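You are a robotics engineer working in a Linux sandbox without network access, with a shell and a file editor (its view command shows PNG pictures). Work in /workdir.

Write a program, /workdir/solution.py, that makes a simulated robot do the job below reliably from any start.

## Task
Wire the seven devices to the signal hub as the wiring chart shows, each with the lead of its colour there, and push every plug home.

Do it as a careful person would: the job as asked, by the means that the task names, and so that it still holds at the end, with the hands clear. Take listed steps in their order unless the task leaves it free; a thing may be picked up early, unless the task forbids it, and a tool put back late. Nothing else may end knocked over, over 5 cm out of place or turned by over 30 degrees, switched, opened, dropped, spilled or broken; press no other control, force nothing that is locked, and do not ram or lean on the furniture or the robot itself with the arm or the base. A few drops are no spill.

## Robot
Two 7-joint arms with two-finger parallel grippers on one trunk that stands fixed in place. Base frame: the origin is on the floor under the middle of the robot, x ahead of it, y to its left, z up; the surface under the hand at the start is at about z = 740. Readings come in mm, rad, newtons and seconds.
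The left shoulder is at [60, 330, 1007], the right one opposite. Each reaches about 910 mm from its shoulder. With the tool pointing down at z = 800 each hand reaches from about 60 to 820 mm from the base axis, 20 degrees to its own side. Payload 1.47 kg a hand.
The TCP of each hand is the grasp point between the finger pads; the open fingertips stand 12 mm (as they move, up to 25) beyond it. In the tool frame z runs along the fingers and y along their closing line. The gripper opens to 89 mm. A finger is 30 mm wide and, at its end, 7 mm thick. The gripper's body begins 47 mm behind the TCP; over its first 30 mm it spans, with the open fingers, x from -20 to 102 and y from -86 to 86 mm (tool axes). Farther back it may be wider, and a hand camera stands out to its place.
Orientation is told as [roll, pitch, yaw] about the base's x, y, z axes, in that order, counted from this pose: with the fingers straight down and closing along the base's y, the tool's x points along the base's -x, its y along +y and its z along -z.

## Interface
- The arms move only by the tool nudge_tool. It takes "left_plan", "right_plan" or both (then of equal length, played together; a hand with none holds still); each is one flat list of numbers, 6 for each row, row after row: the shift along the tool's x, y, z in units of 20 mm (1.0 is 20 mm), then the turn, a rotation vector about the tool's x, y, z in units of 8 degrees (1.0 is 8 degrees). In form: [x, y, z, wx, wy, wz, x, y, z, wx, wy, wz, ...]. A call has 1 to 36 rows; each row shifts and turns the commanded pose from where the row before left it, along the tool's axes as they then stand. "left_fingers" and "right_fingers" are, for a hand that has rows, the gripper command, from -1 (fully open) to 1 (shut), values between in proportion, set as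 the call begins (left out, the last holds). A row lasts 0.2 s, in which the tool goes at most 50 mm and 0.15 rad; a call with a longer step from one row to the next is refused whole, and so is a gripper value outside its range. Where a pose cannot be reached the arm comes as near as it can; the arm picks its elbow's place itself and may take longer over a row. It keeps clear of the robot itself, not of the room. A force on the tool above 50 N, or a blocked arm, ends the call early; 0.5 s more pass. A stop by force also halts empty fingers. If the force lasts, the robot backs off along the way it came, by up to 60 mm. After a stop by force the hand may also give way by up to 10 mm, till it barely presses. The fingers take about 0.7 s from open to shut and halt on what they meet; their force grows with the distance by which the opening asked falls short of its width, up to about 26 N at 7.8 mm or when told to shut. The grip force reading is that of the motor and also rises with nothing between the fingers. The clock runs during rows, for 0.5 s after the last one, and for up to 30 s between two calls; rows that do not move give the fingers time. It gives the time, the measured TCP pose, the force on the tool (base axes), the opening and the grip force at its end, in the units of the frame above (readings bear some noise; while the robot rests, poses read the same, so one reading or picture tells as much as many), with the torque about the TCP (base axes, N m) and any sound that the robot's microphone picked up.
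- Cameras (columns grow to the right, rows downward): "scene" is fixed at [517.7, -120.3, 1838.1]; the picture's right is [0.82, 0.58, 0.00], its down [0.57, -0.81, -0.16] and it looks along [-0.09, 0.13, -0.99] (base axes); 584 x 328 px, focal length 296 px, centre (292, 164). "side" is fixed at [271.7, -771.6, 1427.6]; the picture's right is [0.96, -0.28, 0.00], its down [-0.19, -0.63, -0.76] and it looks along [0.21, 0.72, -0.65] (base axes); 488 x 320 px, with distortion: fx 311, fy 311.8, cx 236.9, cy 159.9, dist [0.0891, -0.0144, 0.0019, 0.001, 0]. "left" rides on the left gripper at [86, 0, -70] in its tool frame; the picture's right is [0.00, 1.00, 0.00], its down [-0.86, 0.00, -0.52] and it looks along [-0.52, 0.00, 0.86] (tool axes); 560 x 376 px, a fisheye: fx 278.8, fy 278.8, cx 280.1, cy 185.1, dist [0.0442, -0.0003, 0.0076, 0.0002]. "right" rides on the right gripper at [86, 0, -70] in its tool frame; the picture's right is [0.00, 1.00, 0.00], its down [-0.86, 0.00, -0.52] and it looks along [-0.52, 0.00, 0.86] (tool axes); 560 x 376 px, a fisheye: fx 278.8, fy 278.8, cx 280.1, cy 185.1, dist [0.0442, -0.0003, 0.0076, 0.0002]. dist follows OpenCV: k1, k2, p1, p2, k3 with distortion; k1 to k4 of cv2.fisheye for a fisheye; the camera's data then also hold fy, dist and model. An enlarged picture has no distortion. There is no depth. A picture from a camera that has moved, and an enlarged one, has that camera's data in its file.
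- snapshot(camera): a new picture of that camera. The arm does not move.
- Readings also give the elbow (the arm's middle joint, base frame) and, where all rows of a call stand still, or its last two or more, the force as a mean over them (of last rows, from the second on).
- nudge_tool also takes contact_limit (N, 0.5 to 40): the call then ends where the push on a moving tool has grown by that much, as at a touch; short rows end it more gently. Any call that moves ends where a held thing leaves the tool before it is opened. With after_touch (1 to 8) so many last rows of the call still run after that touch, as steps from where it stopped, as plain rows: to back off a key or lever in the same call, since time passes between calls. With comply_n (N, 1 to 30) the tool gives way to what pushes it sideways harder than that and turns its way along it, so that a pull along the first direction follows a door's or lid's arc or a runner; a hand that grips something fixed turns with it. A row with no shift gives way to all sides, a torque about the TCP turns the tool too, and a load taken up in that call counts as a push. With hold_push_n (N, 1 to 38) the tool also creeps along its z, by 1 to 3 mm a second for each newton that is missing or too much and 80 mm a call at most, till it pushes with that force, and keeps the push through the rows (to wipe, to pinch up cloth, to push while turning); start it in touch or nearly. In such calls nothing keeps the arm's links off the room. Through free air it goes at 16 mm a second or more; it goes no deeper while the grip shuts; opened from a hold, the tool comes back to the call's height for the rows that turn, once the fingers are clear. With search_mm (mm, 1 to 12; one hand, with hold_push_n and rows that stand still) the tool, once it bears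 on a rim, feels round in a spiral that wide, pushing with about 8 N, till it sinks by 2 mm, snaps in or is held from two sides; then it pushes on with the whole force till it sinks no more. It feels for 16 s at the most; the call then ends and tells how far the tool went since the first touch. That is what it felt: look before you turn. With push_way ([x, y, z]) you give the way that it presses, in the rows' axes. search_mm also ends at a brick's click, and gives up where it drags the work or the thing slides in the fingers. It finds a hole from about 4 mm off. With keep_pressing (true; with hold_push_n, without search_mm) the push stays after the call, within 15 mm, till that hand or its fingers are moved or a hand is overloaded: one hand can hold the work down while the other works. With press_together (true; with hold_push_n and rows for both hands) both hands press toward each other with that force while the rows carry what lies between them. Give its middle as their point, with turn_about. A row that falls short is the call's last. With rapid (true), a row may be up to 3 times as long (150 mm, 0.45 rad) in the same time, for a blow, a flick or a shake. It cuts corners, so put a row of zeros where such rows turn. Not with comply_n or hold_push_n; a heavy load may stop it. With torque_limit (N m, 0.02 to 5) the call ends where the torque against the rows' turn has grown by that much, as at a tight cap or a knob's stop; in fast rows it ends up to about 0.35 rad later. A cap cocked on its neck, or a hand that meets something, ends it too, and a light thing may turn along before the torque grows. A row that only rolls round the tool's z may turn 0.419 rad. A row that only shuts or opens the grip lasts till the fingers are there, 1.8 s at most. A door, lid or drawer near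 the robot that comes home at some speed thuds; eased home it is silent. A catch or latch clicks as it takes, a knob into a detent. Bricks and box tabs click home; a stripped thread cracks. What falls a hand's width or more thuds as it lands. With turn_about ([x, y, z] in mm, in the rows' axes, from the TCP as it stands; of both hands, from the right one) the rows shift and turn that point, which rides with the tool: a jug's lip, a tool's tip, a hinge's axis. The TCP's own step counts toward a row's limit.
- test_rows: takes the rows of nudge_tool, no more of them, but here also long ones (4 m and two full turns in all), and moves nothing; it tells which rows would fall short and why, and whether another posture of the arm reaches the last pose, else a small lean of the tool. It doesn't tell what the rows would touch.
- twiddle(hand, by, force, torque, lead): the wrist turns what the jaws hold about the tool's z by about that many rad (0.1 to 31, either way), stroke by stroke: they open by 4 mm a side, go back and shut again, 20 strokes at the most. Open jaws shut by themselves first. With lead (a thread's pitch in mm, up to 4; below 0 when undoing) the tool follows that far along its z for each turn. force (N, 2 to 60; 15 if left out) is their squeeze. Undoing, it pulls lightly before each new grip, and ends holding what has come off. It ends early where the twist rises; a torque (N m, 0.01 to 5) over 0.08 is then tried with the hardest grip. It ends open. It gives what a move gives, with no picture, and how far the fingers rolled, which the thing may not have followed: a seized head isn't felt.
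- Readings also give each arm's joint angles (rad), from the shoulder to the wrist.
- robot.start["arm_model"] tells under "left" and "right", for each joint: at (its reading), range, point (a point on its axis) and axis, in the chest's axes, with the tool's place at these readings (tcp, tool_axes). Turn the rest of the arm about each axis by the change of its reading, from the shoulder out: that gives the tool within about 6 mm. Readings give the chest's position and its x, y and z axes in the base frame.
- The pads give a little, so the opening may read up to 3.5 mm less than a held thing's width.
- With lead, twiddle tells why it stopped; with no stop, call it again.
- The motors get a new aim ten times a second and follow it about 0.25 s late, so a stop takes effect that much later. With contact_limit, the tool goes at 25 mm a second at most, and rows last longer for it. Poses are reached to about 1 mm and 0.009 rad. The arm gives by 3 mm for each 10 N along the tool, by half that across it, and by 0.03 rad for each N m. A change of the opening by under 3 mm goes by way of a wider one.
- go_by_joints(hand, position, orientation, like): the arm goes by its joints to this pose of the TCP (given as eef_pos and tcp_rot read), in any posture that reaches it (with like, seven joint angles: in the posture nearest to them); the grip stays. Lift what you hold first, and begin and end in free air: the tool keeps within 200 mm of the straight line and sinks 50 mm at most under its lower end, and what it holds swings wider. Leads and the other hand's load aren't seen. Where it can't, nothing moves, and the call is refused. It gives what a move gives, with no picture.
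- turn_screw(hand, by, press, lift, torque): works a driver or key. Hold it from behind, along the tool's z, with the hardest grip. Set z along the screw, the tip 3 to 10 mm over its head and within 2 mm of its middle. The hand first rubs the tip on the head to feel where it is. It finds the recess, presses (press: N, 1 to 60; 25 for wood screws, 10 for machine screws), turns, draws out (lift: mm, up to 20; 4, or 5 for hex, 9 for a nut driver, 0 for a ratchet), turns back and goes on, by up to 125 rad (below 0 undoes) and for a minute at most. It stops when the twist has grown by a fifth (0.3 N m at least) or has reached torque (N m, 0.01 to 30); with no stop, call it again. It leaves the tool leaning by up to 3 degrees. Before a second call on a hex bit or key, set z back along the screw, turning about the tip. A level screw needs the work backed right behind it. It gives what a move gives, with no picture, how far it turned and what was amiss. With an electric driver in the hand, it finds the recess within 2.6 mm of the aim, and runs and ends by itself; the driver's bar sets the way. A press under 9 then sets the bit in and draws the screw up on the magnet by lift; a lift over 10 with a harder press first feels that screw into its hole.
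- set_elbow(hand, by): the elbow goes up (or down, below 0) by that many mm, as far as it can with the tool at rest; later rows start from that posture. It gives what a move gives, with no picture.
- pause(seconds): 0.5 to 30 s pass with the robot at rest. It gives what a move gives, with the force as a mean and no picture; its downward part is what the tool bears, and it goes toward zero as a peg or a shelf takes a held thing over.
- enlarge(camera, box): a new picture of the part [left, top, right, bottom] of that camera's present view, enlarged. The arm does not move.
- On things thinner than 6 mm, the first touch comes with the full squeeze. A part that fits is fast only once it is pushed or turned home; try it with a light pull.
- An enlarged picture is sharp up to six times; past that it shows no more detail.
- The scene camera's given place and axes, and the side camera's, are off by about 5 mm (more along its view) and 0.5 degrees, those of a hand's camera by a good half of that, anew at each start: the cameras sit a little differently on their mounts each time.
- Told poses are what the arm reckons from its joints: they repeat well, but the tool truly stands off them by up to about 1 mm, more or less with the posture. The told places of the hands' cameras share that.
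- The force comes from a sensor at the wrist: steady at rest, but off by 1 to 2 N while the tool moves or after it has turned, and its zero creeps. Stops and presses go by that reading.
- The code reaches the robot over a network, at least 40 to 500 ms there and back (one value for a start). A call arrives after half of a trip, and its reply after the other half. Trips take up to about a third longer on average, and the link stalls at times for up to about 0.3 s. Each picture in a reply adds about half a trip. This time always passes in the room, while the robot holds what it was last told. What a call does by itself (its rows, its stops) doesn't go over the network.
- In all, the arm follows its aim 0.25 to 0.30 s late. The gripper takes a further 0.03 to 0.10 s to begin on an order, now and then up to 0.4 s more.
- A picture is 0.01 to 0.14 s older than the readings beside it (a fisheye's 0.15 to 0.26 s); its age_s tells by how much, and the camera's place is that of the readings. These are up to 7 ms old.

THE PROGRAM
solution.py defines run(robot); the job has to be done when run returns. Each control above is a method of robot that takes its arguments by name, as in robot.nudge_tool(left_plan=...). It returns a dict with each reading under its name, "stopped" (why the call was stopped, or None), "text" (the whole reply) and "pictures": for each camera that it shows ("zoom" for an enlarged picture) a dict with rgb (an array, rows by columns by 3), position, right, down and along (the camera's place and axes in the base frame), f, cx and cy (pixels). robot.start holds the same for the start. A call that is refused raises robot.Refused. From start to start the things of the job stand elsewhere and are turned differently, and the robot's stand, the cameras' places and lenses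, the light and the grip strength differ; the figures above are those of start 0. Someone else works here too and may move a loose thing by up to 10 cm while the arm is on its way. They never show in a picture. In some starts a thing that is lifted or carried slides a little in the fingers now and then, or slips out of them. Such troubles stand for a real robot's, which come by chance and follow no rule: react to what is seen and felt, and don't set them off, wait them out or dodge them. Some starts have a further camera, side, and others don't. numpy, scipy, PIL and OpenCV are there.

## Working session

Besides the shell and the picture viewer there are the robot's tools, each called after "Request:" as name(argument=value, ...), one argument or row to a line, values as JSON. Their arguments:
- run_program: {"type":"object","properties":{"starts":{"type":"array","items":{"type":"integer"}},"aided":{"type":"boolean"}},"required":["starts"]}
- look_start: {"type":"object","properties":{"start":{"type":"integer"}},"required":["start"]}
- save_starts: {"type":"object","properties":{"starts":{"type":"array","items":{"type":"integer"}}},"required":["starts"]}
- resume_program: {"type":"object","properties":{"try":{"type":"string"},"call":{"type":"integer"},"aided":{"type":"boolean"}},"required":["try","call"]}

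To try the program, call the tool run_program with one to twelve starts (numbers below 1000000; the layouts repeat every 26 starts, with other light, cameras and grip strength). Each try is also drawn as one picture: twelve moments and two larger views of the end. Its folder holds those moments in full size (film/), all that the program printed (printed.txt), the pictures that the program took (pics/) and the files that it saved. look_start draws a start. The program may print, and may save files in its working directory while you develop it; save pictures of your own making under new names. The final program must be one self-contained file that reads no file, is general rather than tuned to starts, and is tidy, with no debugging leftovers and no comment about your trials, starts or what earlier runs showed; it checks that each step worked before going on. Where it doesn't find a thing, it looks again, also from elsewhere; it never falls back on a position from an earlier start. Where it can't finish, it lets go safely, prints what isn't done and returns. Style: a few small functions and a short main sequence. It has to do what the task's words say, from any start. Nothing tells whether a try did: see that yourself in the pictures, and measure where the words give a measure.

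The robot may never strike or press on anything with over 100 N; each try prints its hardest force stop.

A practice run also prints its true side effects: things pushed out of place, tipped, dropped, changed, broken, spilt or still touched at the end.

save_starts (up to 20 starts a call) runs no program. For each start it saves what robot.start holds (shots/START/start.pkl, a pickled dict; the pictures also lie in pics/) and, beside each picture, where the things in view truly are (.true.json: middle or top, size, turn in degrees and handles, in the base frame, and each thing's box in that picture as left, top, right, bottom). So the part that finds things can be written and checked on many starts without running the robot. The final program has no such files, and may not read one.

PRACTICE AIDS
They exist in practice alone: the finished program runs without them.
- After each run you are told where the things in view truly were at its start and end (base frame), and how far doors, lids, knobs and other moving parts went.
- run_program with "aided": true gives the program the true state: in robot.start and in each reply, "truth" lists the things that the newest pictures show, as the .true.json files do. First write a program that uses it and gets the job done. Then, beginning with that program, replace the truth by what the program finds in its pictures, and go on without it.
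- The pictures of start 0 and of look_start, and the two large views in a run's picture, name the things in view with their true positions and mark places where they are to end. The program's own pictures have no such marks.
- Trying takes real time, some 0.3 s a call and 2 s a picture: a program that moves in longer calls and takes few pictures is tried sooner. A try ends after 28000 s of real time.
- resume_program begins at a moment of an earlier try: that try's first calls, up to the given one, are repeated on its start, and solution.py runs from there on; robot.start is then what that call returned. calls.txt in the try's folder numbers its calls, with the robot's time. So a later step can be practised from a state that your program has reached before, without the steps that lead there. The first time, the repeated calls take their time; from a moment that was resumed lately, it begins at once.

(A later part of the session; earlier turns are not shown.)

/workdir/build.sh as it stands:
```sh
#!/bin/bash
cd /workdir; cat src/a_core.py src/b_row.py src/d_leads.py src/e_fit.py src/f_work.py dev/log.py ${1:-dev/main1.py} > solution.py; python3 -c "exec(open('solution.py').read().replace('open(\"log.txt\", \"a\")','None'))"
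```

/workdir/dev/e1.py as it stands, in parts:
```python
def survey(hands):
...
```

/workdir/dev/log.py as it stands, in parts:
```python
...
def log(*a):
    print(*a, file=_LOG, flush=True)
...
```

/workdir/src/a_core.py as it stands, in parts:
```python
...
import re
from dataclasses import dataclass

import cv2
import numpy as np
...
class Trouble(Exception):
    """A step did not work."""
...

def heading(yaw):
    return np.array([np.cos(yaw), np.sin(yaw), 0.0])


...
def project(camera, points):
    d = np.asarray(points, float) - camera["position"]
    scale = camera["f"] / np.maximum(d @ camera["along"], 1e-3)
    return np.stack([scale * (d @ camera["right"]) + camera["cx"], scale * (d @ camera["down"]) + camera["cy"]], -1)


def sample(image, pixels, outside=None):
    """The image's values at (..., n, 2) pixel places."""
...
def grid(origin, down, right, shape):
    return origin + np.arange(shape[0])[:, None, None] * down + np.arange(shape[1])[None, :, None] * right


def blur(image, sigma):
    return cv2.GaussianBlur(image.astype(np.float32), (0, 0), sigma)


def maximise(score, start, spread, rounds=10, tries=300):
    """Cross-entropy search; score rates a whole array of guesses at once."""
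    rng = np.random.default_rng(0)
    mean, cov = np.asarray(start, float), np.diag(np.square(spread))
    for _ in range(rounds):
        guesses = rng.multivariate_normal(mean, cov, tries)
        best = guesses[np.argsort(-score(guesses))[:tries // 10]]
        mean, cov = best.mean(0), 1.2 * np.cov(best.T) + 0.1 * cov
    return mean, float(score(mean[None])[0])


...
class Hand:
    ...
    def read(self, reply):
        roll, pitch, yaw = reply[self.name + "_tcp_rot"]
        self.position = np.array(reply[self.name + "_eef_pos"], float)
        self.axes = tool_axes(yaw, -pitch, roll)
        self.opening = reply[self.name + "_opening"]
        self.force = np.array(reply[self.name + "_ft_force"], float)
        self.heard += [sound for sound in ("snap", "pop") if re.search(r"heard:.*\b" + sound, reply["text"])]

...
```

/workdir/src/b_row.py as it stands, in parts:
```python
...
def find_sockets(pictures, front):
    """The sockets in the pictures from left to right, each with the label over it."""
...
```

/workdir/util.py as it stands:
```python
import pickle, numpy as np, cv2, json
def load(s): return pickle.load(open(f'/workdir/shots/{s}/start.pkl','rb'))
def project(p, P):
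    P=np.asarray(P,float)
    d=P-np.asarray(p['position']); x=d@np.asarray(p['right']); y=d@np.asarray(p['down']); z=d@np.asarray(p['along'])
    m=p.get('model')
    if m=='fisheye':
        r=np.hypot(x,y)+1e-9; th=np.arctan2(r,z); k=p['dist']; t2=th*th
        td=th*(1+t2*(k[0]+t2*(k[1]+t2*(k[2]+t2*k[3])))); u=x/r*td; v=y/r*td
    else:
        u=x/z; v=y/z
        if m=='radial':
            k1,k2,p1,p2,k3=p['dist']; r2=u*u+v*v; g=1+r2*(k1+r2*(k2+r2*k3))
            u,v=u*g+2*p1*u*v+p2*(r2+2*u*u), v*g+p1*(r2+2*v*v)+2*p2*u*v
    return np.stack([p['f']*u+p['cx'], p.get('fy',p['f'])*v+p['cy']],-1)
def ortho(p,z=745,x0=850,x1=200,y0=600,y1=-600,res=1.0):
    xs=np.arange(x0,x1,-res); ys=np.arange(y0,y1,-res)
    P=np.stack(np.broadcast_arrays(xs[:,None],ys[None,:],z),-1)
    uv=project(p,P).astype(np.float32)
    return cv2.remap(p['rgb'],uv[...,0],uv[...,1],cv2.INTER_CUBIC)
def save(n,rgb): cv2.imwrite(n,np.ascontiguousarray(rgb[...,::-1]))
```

View /workdir/view/b.png

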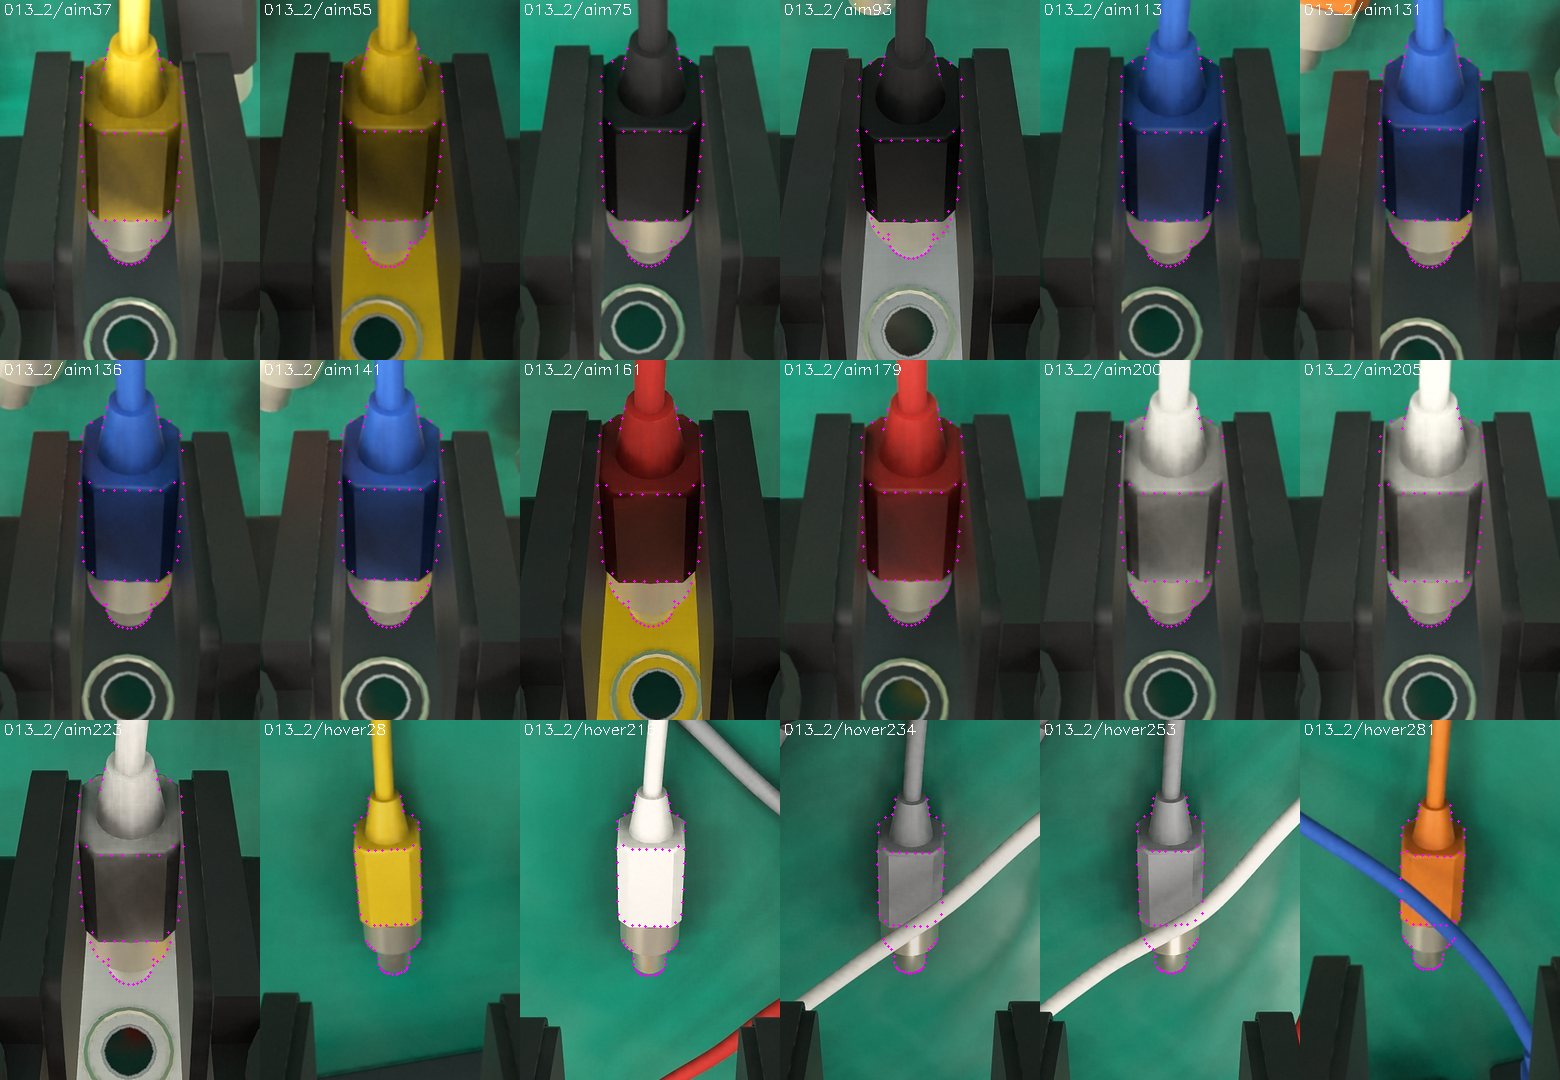

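View /workdir/view/a.png

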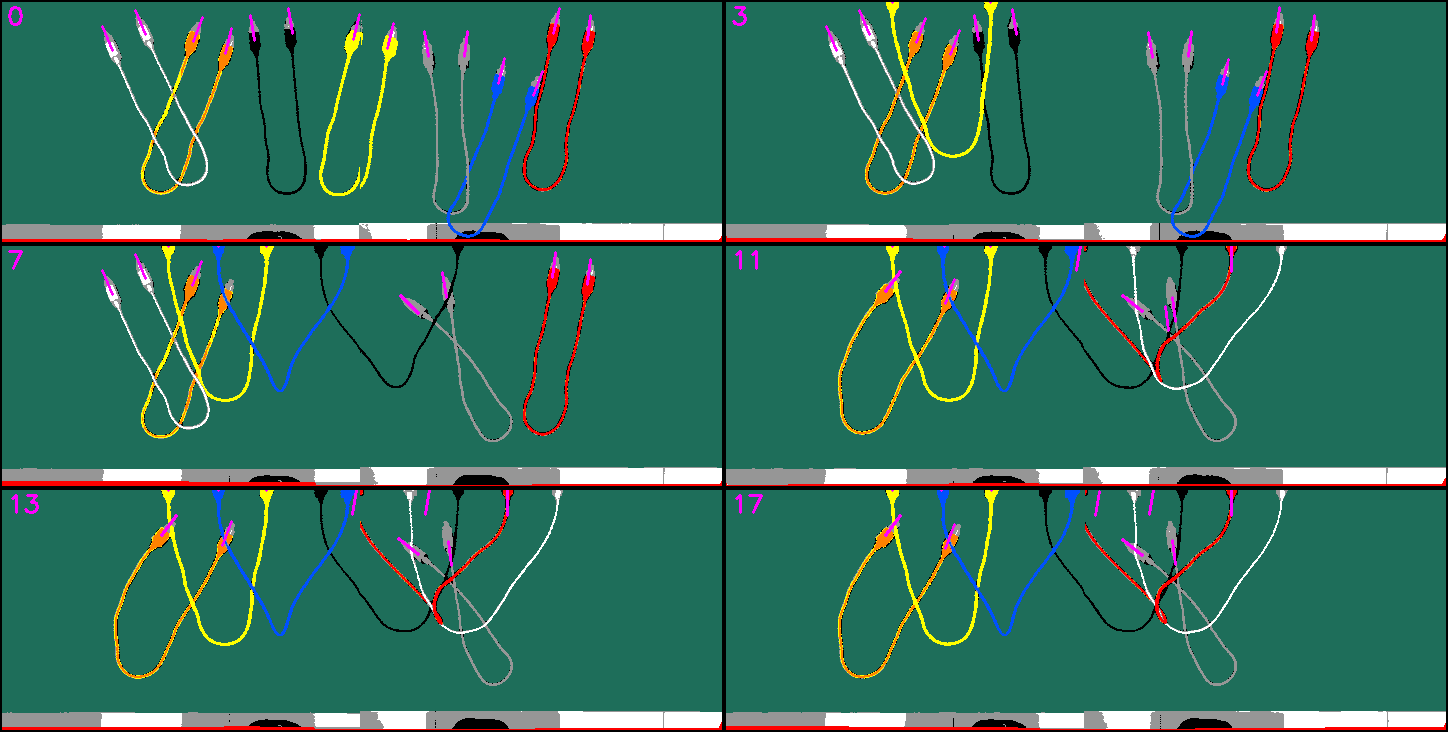

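```bash
cd /workdir && cat > src/c_chart.py <<'E'


# ---------------------------------------------------------------- the wiring chart

ROW_HEIGHTS = 33.3 * np.arange(3, -4, -1)      # on the board, from its middle row
NAME_MIDDLE, PORT_MIDDLE = 149.0, -154.5       # on the board, to the left of its middle
INKS = dict(red=(0.9, 0.2, 0.2), orange=(1, 0.55, 0.2), yellow=(1, 0.85, 0.2), blue=(0.25, 0.4, 0.85),
            black=(0.25, 0.25, 0.25), grey=(0.68, 0.68, 0.7), white=(1, 1, 1))


def find_chart(picture, pose):
    """The board's pose near the given one, from the edges of its colour bars and dark port boxes."""
    edges = []
    for row, s in product(ROW_HEIGHTS, (-1, 1)):
        edges += [(0, y, row + 13 * s, 0, 0, s) for y in (-135, -142, -168, -175)]
        edges += [(0, y, row + 7 * s, 0, 0, s) for y in (100, 50, -60, -120)]
        edges += [(0, y, row + z * s, 0, way, 0) for y, z, way in ((-180, 2, -1), (-180, 8, -1), (-129, 10, 1), (106, 3, 1))]
    image = np.log(blur(picture["rgb"].min(2), 0.7) + 15)

    def contrast(poses, widths):
        return np.mean([np.tanh(2 * edge_steps(picture, image, edges, poses, width)).mean(1) for width in widths], 0)

    rough, _ = maximise(lambda poses: contrast(poses, [3.5]), pose, [25, 70, 4, 0.12, 0.03], tries=3000)
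    return maximise(lambda poses: contrast(poses, [0.7, 1.5]), rough, [4, 3, 2, 0.03, 0.03])


def lettering(image):
    """The dark letters in a grey picture, cut to their outline and scaled to one size, and how wide they are."""
    ink = (image < np.mean(np.percentile(image, [3, 90]))).astype(np.uint8)
    _, parts, stats, _ = cv2.connectedComponentsWithStats(ink)
    border = np.r_[parts[0], parts[-1], parts[:, 0], parts[:, -1]]
    letters = (ink > 0) & ~np.isin(parts, border) & (stats[parts, cv2.CC_STAT_HEIGHT] > 0.3 * len(image))
    left, top, width, height = cv2.boundingRect(letters.astype(np.uint8))
    if not width:
        raise Trouble("a label cannot be read")
    shape = blur(cv2.resize(letters[top:top + height, left:left + width].astype(np.float32), (64, 24)), 1.2).ravel()
    shape -= shape.mean()
    return shape / (np.linalg.norm(shape) + 1e-6), width / height


def read_rows(hand, guess):
    """For each row of the chart its colour; then the pictures of the rows' device names and port numbers."""
    picture = hand.look(guess, 1000)
    pose, fit = find_chart(picture, np.r_[guess, 0, -0.46])
    if fit < 0.5:
        raise Trouble("the wiring chart is not in view")
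    _, left, up = pose_axes(*pose[3:]).T

    def cells(view, middle, width, height, lift=0):
        corners = pose[:3] + (middle + width / 2) * left + (ROW_HEIGHTS[:, None] + lift + height / 2) * up
        return [sample(view["rgb"], project(view, grid(corner, -up / 4, -left / 4, (4 * height, 4 * width))))
                for corner in corners]

    bars, paper = (np.median(cells(picture, 65, 60, height, lift), (1, 2)) for height, lift in ((6, 0), (4, 16.6)))
    _, inks = linear_sum_assignment(np.linalg.norm((bars / paper)[:, None] - list(INKS.values()), axis=-1))
    names = cells(hand.look(pose[:3] + NAME_MIDDLE * left, 150), NAME_MIDDLE, 82, 23)
    ports = cells(hand.look(pose[:3] + PORT_MIDDLE * left, 150), PORT_MIDDLE, 30, 23)
    return [list(INKS)[k] for k in inks], [name.mean(2) for name in names] + [-port.mean(2) for port in ports]


def assign_leads(sockets, colours, entries):
    """Gives each socket the lead of the chart's row that shows its label."""
    labels = [lettering(socket.label) for socket in sockets]
    likeness = np.array([[shape @ other - 0.5 * abs(np.log(width / other_width)) for other, other_width in labels]
                         for shape, width in map(lettering, entries)])
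    rows, matches = linear_sum_assignment(-likeness)
    if len(sockets) != len(entries) or likeness[rows, matches].min() < 0.4:
        raise Trouble("the chart's entries do not match the labels")
    for colour, match in zip(2 * colours, matches):
        sockets[match].lead = colour
    return likeness
E
python3 - <<'E'
import re
s=open('src/a_core.py').read()
s=s.replace('''from dataclasses import dataclass
''','''from dataclasses import dataclass
from itertools import permutations, product
''')
s=s.replace('''def heading(yaw):''','''def pose_axes(yaw, pitch):
    """A thing's forward, left and up."""
    return Rotation.from_euler("yz", np.stack([-np.asarray(pitch), yaw], -1)).as_matrix()


def heading(yaw):''')
s=s.replace('''def maximise(''','''def edge_steps(camera, image, edges, poses, width):
    """How the image changes across a thing's edges (point, way across) at each of its poses (x, y, z, yaw, pitch)."""
    points, normals = np.hsplit(np.array(edges, float), 2)
    turns = pose_axes(poses[:, 3], poses[:, 4]).swapaxes(1, 2)
    outer, inner = (sample(image, project(camera, poses[:, None, :3] + (points + offset * normals) @ turns))
                    for offset in (width, -width))
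    return outer - inner


def maximise(''')
open('src/a_core.py','w').write(s)
E
cat > t12.py <<'E'
import time,pickle
for f in 'a_core b_row c_chart'.split(): exec(open(f'src/{f}.py').read())
from util import save
def S(s): return pickle.load(open(f'/workdir/runs/008_start{s}/survey.pkl','rb'))
class H:
    def __init__(s,p): s.p=p
    def look(s,*a): return s.p
out=[]
for s in range(12):
    d=S(s); pics=[d[k] for k in ('rowa_left','rowa_right','rowb_left','rowb_right')]
    front=d['face']; x,_,z=np.mean([p['position'] for p in pics],0)
    height=np.median([q.centre[2] for q in find_sockets(pics,front)])
    so=find_sockets(pics,x+(front-x)*(z-773)/(z-height))
    mid=np.mean([q.centre for q in so],0); t=time.time()
    pose,fit=find_chart(d['chart_left'],np.r_[mid+[195,0,119],0,-0.46])
    print(s,len(so),(pose[:3]-mid).round(),pose[3:].round(2),round(fit,2),round(time.time()-t,1),end=' ')
    try:
        col,ent=read_rows(H(d['chart_left']),mid+[195,0,119])
        print([c[:3] for c in col],end=' ')
        def n(i): i=cv2.resize(i,None,fx=40/len(i),fy=40/len(i)); return np.clip((i-i.min())/(np.ptp(i)+1e-6)*255,0,255)
        r=[np.hstack([n(e) for e in ent]),np.hstack([n(q.label)[:,(0 if k<3 or k>9 else 40):(None if k<3 or k>9 else -40)] for k,q in enumerate(so)])]
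        out+=[np.pad(a,((1,1),(0,1500-a.shape[1]))) for a in r]
        L=assign_leads(so,col,ent); print(''.join(q.lead[0] if q.lead!='black' else 'k' for q in so),L.max(1).round(2).min(), (np.sort(L,1)[:,-1]-np.sort(L,1)[:,-2]).min().round(2))
    except Trouble as e: print(e)
cv2.imwrite('view/a.png',np.vstack(out).astype(np.uint8))
E
python3 t12.py
```

```text
0 14 [154. -94. 120.] [-0.02 -0.52] 0.38 0.8 the wiring chart is not in view
1 14 [194. -26. 119.] [-0.05 -0.52] 0.63 0.8 ['ora', 'yel', 'blu', 'bla', 'red', 'whi', 'gre'] a label cannot be read
2 14 [189.  56. 114.] [ 0.1  -0.52] 0.68 0.7 ['ora', 'yel', 'blu', 'bla', 'red', 'whi', 'gre'] a label cannot be read
3 14 [159. -61. 118.] [ 0.07 -0.45] 0.3 0.9 the wiring chart is not in view
4 14 [158. -49. 115.] [ 0.07 -0.53] 0.58 0.9 ['ora', 'yel', 'blu', 'bla', 'red', 'whi', 'gre'] a label cannot be read
5 14 [192.  42. 120.] [ 0.01 -0.52] 0.69 0.9 ['ora', 'yel', 'blu', 'bla', 'red', 'whi', 'gre'] a label cannot be read
6 14 [ 170. -147.  122.] [-0.02 -0.51] 0.41 0.8 the wiring chart is not in view
7 14 [213. 120. 119.] [-0.02 -0.53] 0.72 0.7 ['ora', 'yel', 'blu', 'bla', 'red', 'whi', 'gre'] the chart's entries do not match the labels
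8 14 [178. -42. 119.] [-0.11 -0.52] 0.44 0.8 the wiring chart is not in view
9 14 [ 172. -101.  119.] [ 0.11 -0.53] 0.28 1.0 the wiring chart is not in view
10 14 [ 154. -117.  125.] [-0.   -0.51] 0.57 1.0 ['ora', 'yel', 'blu', 'bla', 'red', 'whi', 'gre'] a label cannot be read
11 14 [169. -55. 117.] [-0.16 -0.52] 0.7 1.0 ['ora', 'yel', 'blu', 'bla', 'red', 'whi', 'gre'] a label cannot be read
```

View /workdir/view/a.png

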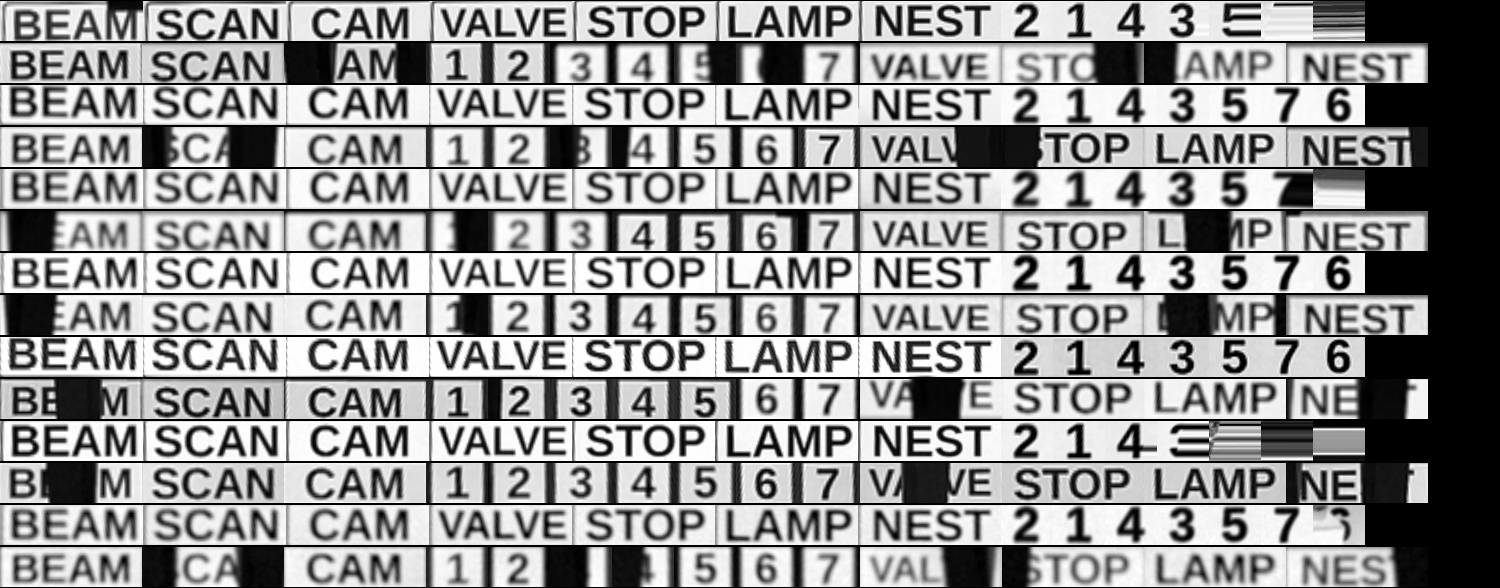

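```bash
cd /workdir && grep -h CHOICES runs/013_start2/log.txt | cut -c1-400 | head -14; grep -h SOCKETS -A2 runs/013_start2/log.txt; grep -h "op1[0-9]" runs/013_start2/log.txt | grep -o "op[0-9.]*" | sort | uniq -c; grep -h -B3 -A3 "no room" runs/013_start2/log.txt | cut -c1-250 | head -12; tail -3 runs/013_start2/calls.txt
```

```text
CHOICES [(2.92, 'left', 'blue', -133), (4.29, 'right', 'blue', -133), (2.24, 'left', 'yellow', 85), (2.71, 'left', 'black', 233), (3.36, 'left', 'black', 176), (3.14, 'left', 'blue', -185), (4.46, 'right', 'blue', -185), (2.45, 'left', 'yellow', 34), (3.98, 'right', 'yellow', 34), (2.78, 'left', 'orange', 325), (3.45, 'right', 'red', -215), (2.72, 'left', 'orange', 277), (3.43, 'right', 'red', -26
CHOICES [(2.92, 'left', 'blue', -133), (4.29, 'right', 'blue', -133), (3.78, 'left', 'black', 176), (2.77, 'left', 'yellow', 86), (1.73, 'left', 'yellow', 34), (3.26, 'right', 'yellow', 34), (2.71, 'left', 'black', 235), (3.13, 'left', 'blue', -185), (4.44, 'right', 'blue', -185), (3.43, 'right', 'red', -214), (3.42, 'right', 'red', -266), (3.55, 'left', 'grey', -28), (3.52, 'right', 'grey', -28),
CHOICES [(1.99, 'left', 'yellow', 427)]
CHOICES [(2.92, 'left', 'blue', -133), (4.29, 'right', 'blue', -133), (3.14, 'left', 'blue', -185), (4.45, 'right', 'blue', -185), (1.75, 'left', 'black', 176), (4.21, 'left', 'orange', 326), (4.16, 'left', 'orange', 275), (2.05, 'right', 'red', -214), (2.04, 'right', 'red', -266), (3.52, 'left', 'white', 446), (2.84, 'left', 'grey', -28), (2.82, 'right', 'grey', -28), (2.87, 'left', 'grey', -82),
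CHOICES [(3.37, 'left', 'black', -53), (1.81, 'right', 'black', -53)]
CHOICES [(1.52, 'left', 'blue', -133), (2.89, 'right', 'blue', -133), (1.73, 'left', 'blue', -185), (3.05, 'right', 'blue', -185), (2.77, 'left', 'orange', 326), (2.73, 'left', 'orange', 278), (2.03, 'right', 'red', -214), (2.03, 'right', 'red', -266), (3.62, 'left', 'white', 446), (3.02, 'left', 'grey', -82), (2.94, 'right', 'grey', -82), (3.68, 'left', 'grey', -26), (3.65, 'right', 'grey', -26),
CHOICES [(1.86, 'left', 'blue', 307)]
CHOICES [(3.46, 'left', 'orange', 326), (1.33, 'right', 'red', -214), (1.33, 'right', 'red', -266), (2.72, 'left', 'grey', -13), (2.71, 'right', 'grey', -13), (2.19, 'left', 'white', 446), (2.48, 'left', 'white', 397)]
CHOICES [(1.42, 'left', 'red', 44), (2.96, 'right', 'red', 44)]
CHOICES [(3.47, 'left', 'orange', 326), (3.08, 'left', 'grey', -14), (3.07, 'right', 'grey', -14), (2.0, 'left', 'white', 448), (2.16, 'left', 'white', 398), (2.38, 'left', 'grey', -55), (2.33, 'right', 'grey', -55), (5.25, 'left', 'orange', 280)]
CHOICES [(3.68, 'left', 'white', -113), (2.07, 'right', 'white', -113)]
CHOICES [(2.49, 'left', 'orange', 373), (2.31, 'left', 'grey', -13), (2.3, 'right', 'grey', -13), (3.07, 'left', 'orange', 283)]
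CHOICES [(2.43, 'left', 'orange', 373)]
CHOICES [(3.68, 'left', 'orange', 373), (3.34, 'left', 'grey', -13), (3.33, 'right', 'grey', -13), (3.61, 'left', 'orange', 281)]
SOCKETS [[ 733.3  733.3  733.3  733.3  733.3  733.3  733.3  733.3  733.3  733.3  733.3  733.3  733.3  733.3]
 [ 429.3  358.3  287.8  219.3  183.2  144.7  106.7   68.2   30.2   -8.8  -76.8 -146.8 -216.5 -286.5]
 [ 773.5  773.   772.5  772.5  773.5  773.5  773.5  773.   773.   774.   773.5  773.5  774.   774.5]] [array([-3.6, -2.1,  0.6]), array([-0.7,  1.6,  4.2])]
     26 op
     51 op14.8
     32 op15.1
hover Plug(lead='grey', centre=array([623.8, -12.6, 747.5]), yaw=np.float64(0.9162978572970231), score=np.float32(1.2339933)) Plug(lead='grey', centre=array([628.3,  -6.6, 747.5]), yaw=np.float64(0.9162978572970231), score=np.float32(1.305844)) [624.
   #235 t392 r rows3 {} at [621.2, -15.4, 795.1] [-0.005, -0.166, 0.906] F[0.2, -0.2, -0.1] op26.0  
   #236 t394 r rows9 {'contact_limit': 4} at [622.1, -15.9, 780.8] [-0.001, -0.173, 0.904] F[0.1, -0.1, 1.6] op26.0 stopped in row 8 (right hand): the force on the tool changed by as much as was asked; the commanded pose now lies on the row's line, a
TROUBLE the fingers find no room beside the grey plug
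   #237 t395 r rows2 {'right_fingers': 0.42} at [622.0, -15.7, 780.9] [-0.001, -0.173, 0.904] F[0.0, 0.2, 1.3] op26.0  
   #238 t396 r rows4 {} at [606.9, -15.6, 870.6] [-0.001, -0.173, 0.904] F[0.0, -0.1, 0.1] op26.0  
STEP 12 call 238
--
hover Plug(lead='grey', centre=array([625.3, -12.6, 747.5]), yaw=np.float64(0.9162978572970231), score=np.float32(1.2460705)) Plug(lead='grey', centre=array([628.3,  -6.6, 747.5]), yaw=np.float64(0.9162978572970231), score=np.float32(1.2494957)) [624
   #254 t412 r rows3 {} at [621.0, -14.6, 794.4] [0.0, -0.175, 0.923] F[0.0, -0.2, 0.3] op26.0  
   #255 t414 r rows9 {'contact_limit': 4} at [621.4, -14.8, 780.0] [-0.002, -0.171, 0.932] F[0.1, 0.4, 1.6] op26.0 stopped in row 9 (right hand): the force on the tool changed by as much as was asked; the commanded pose now lies on the row's line, as
TROUBLE the fingers find no room beside the grey plug
293 452.3 s enlarge
294 452.4 s enlarge
295 452.6 s enlarge
```

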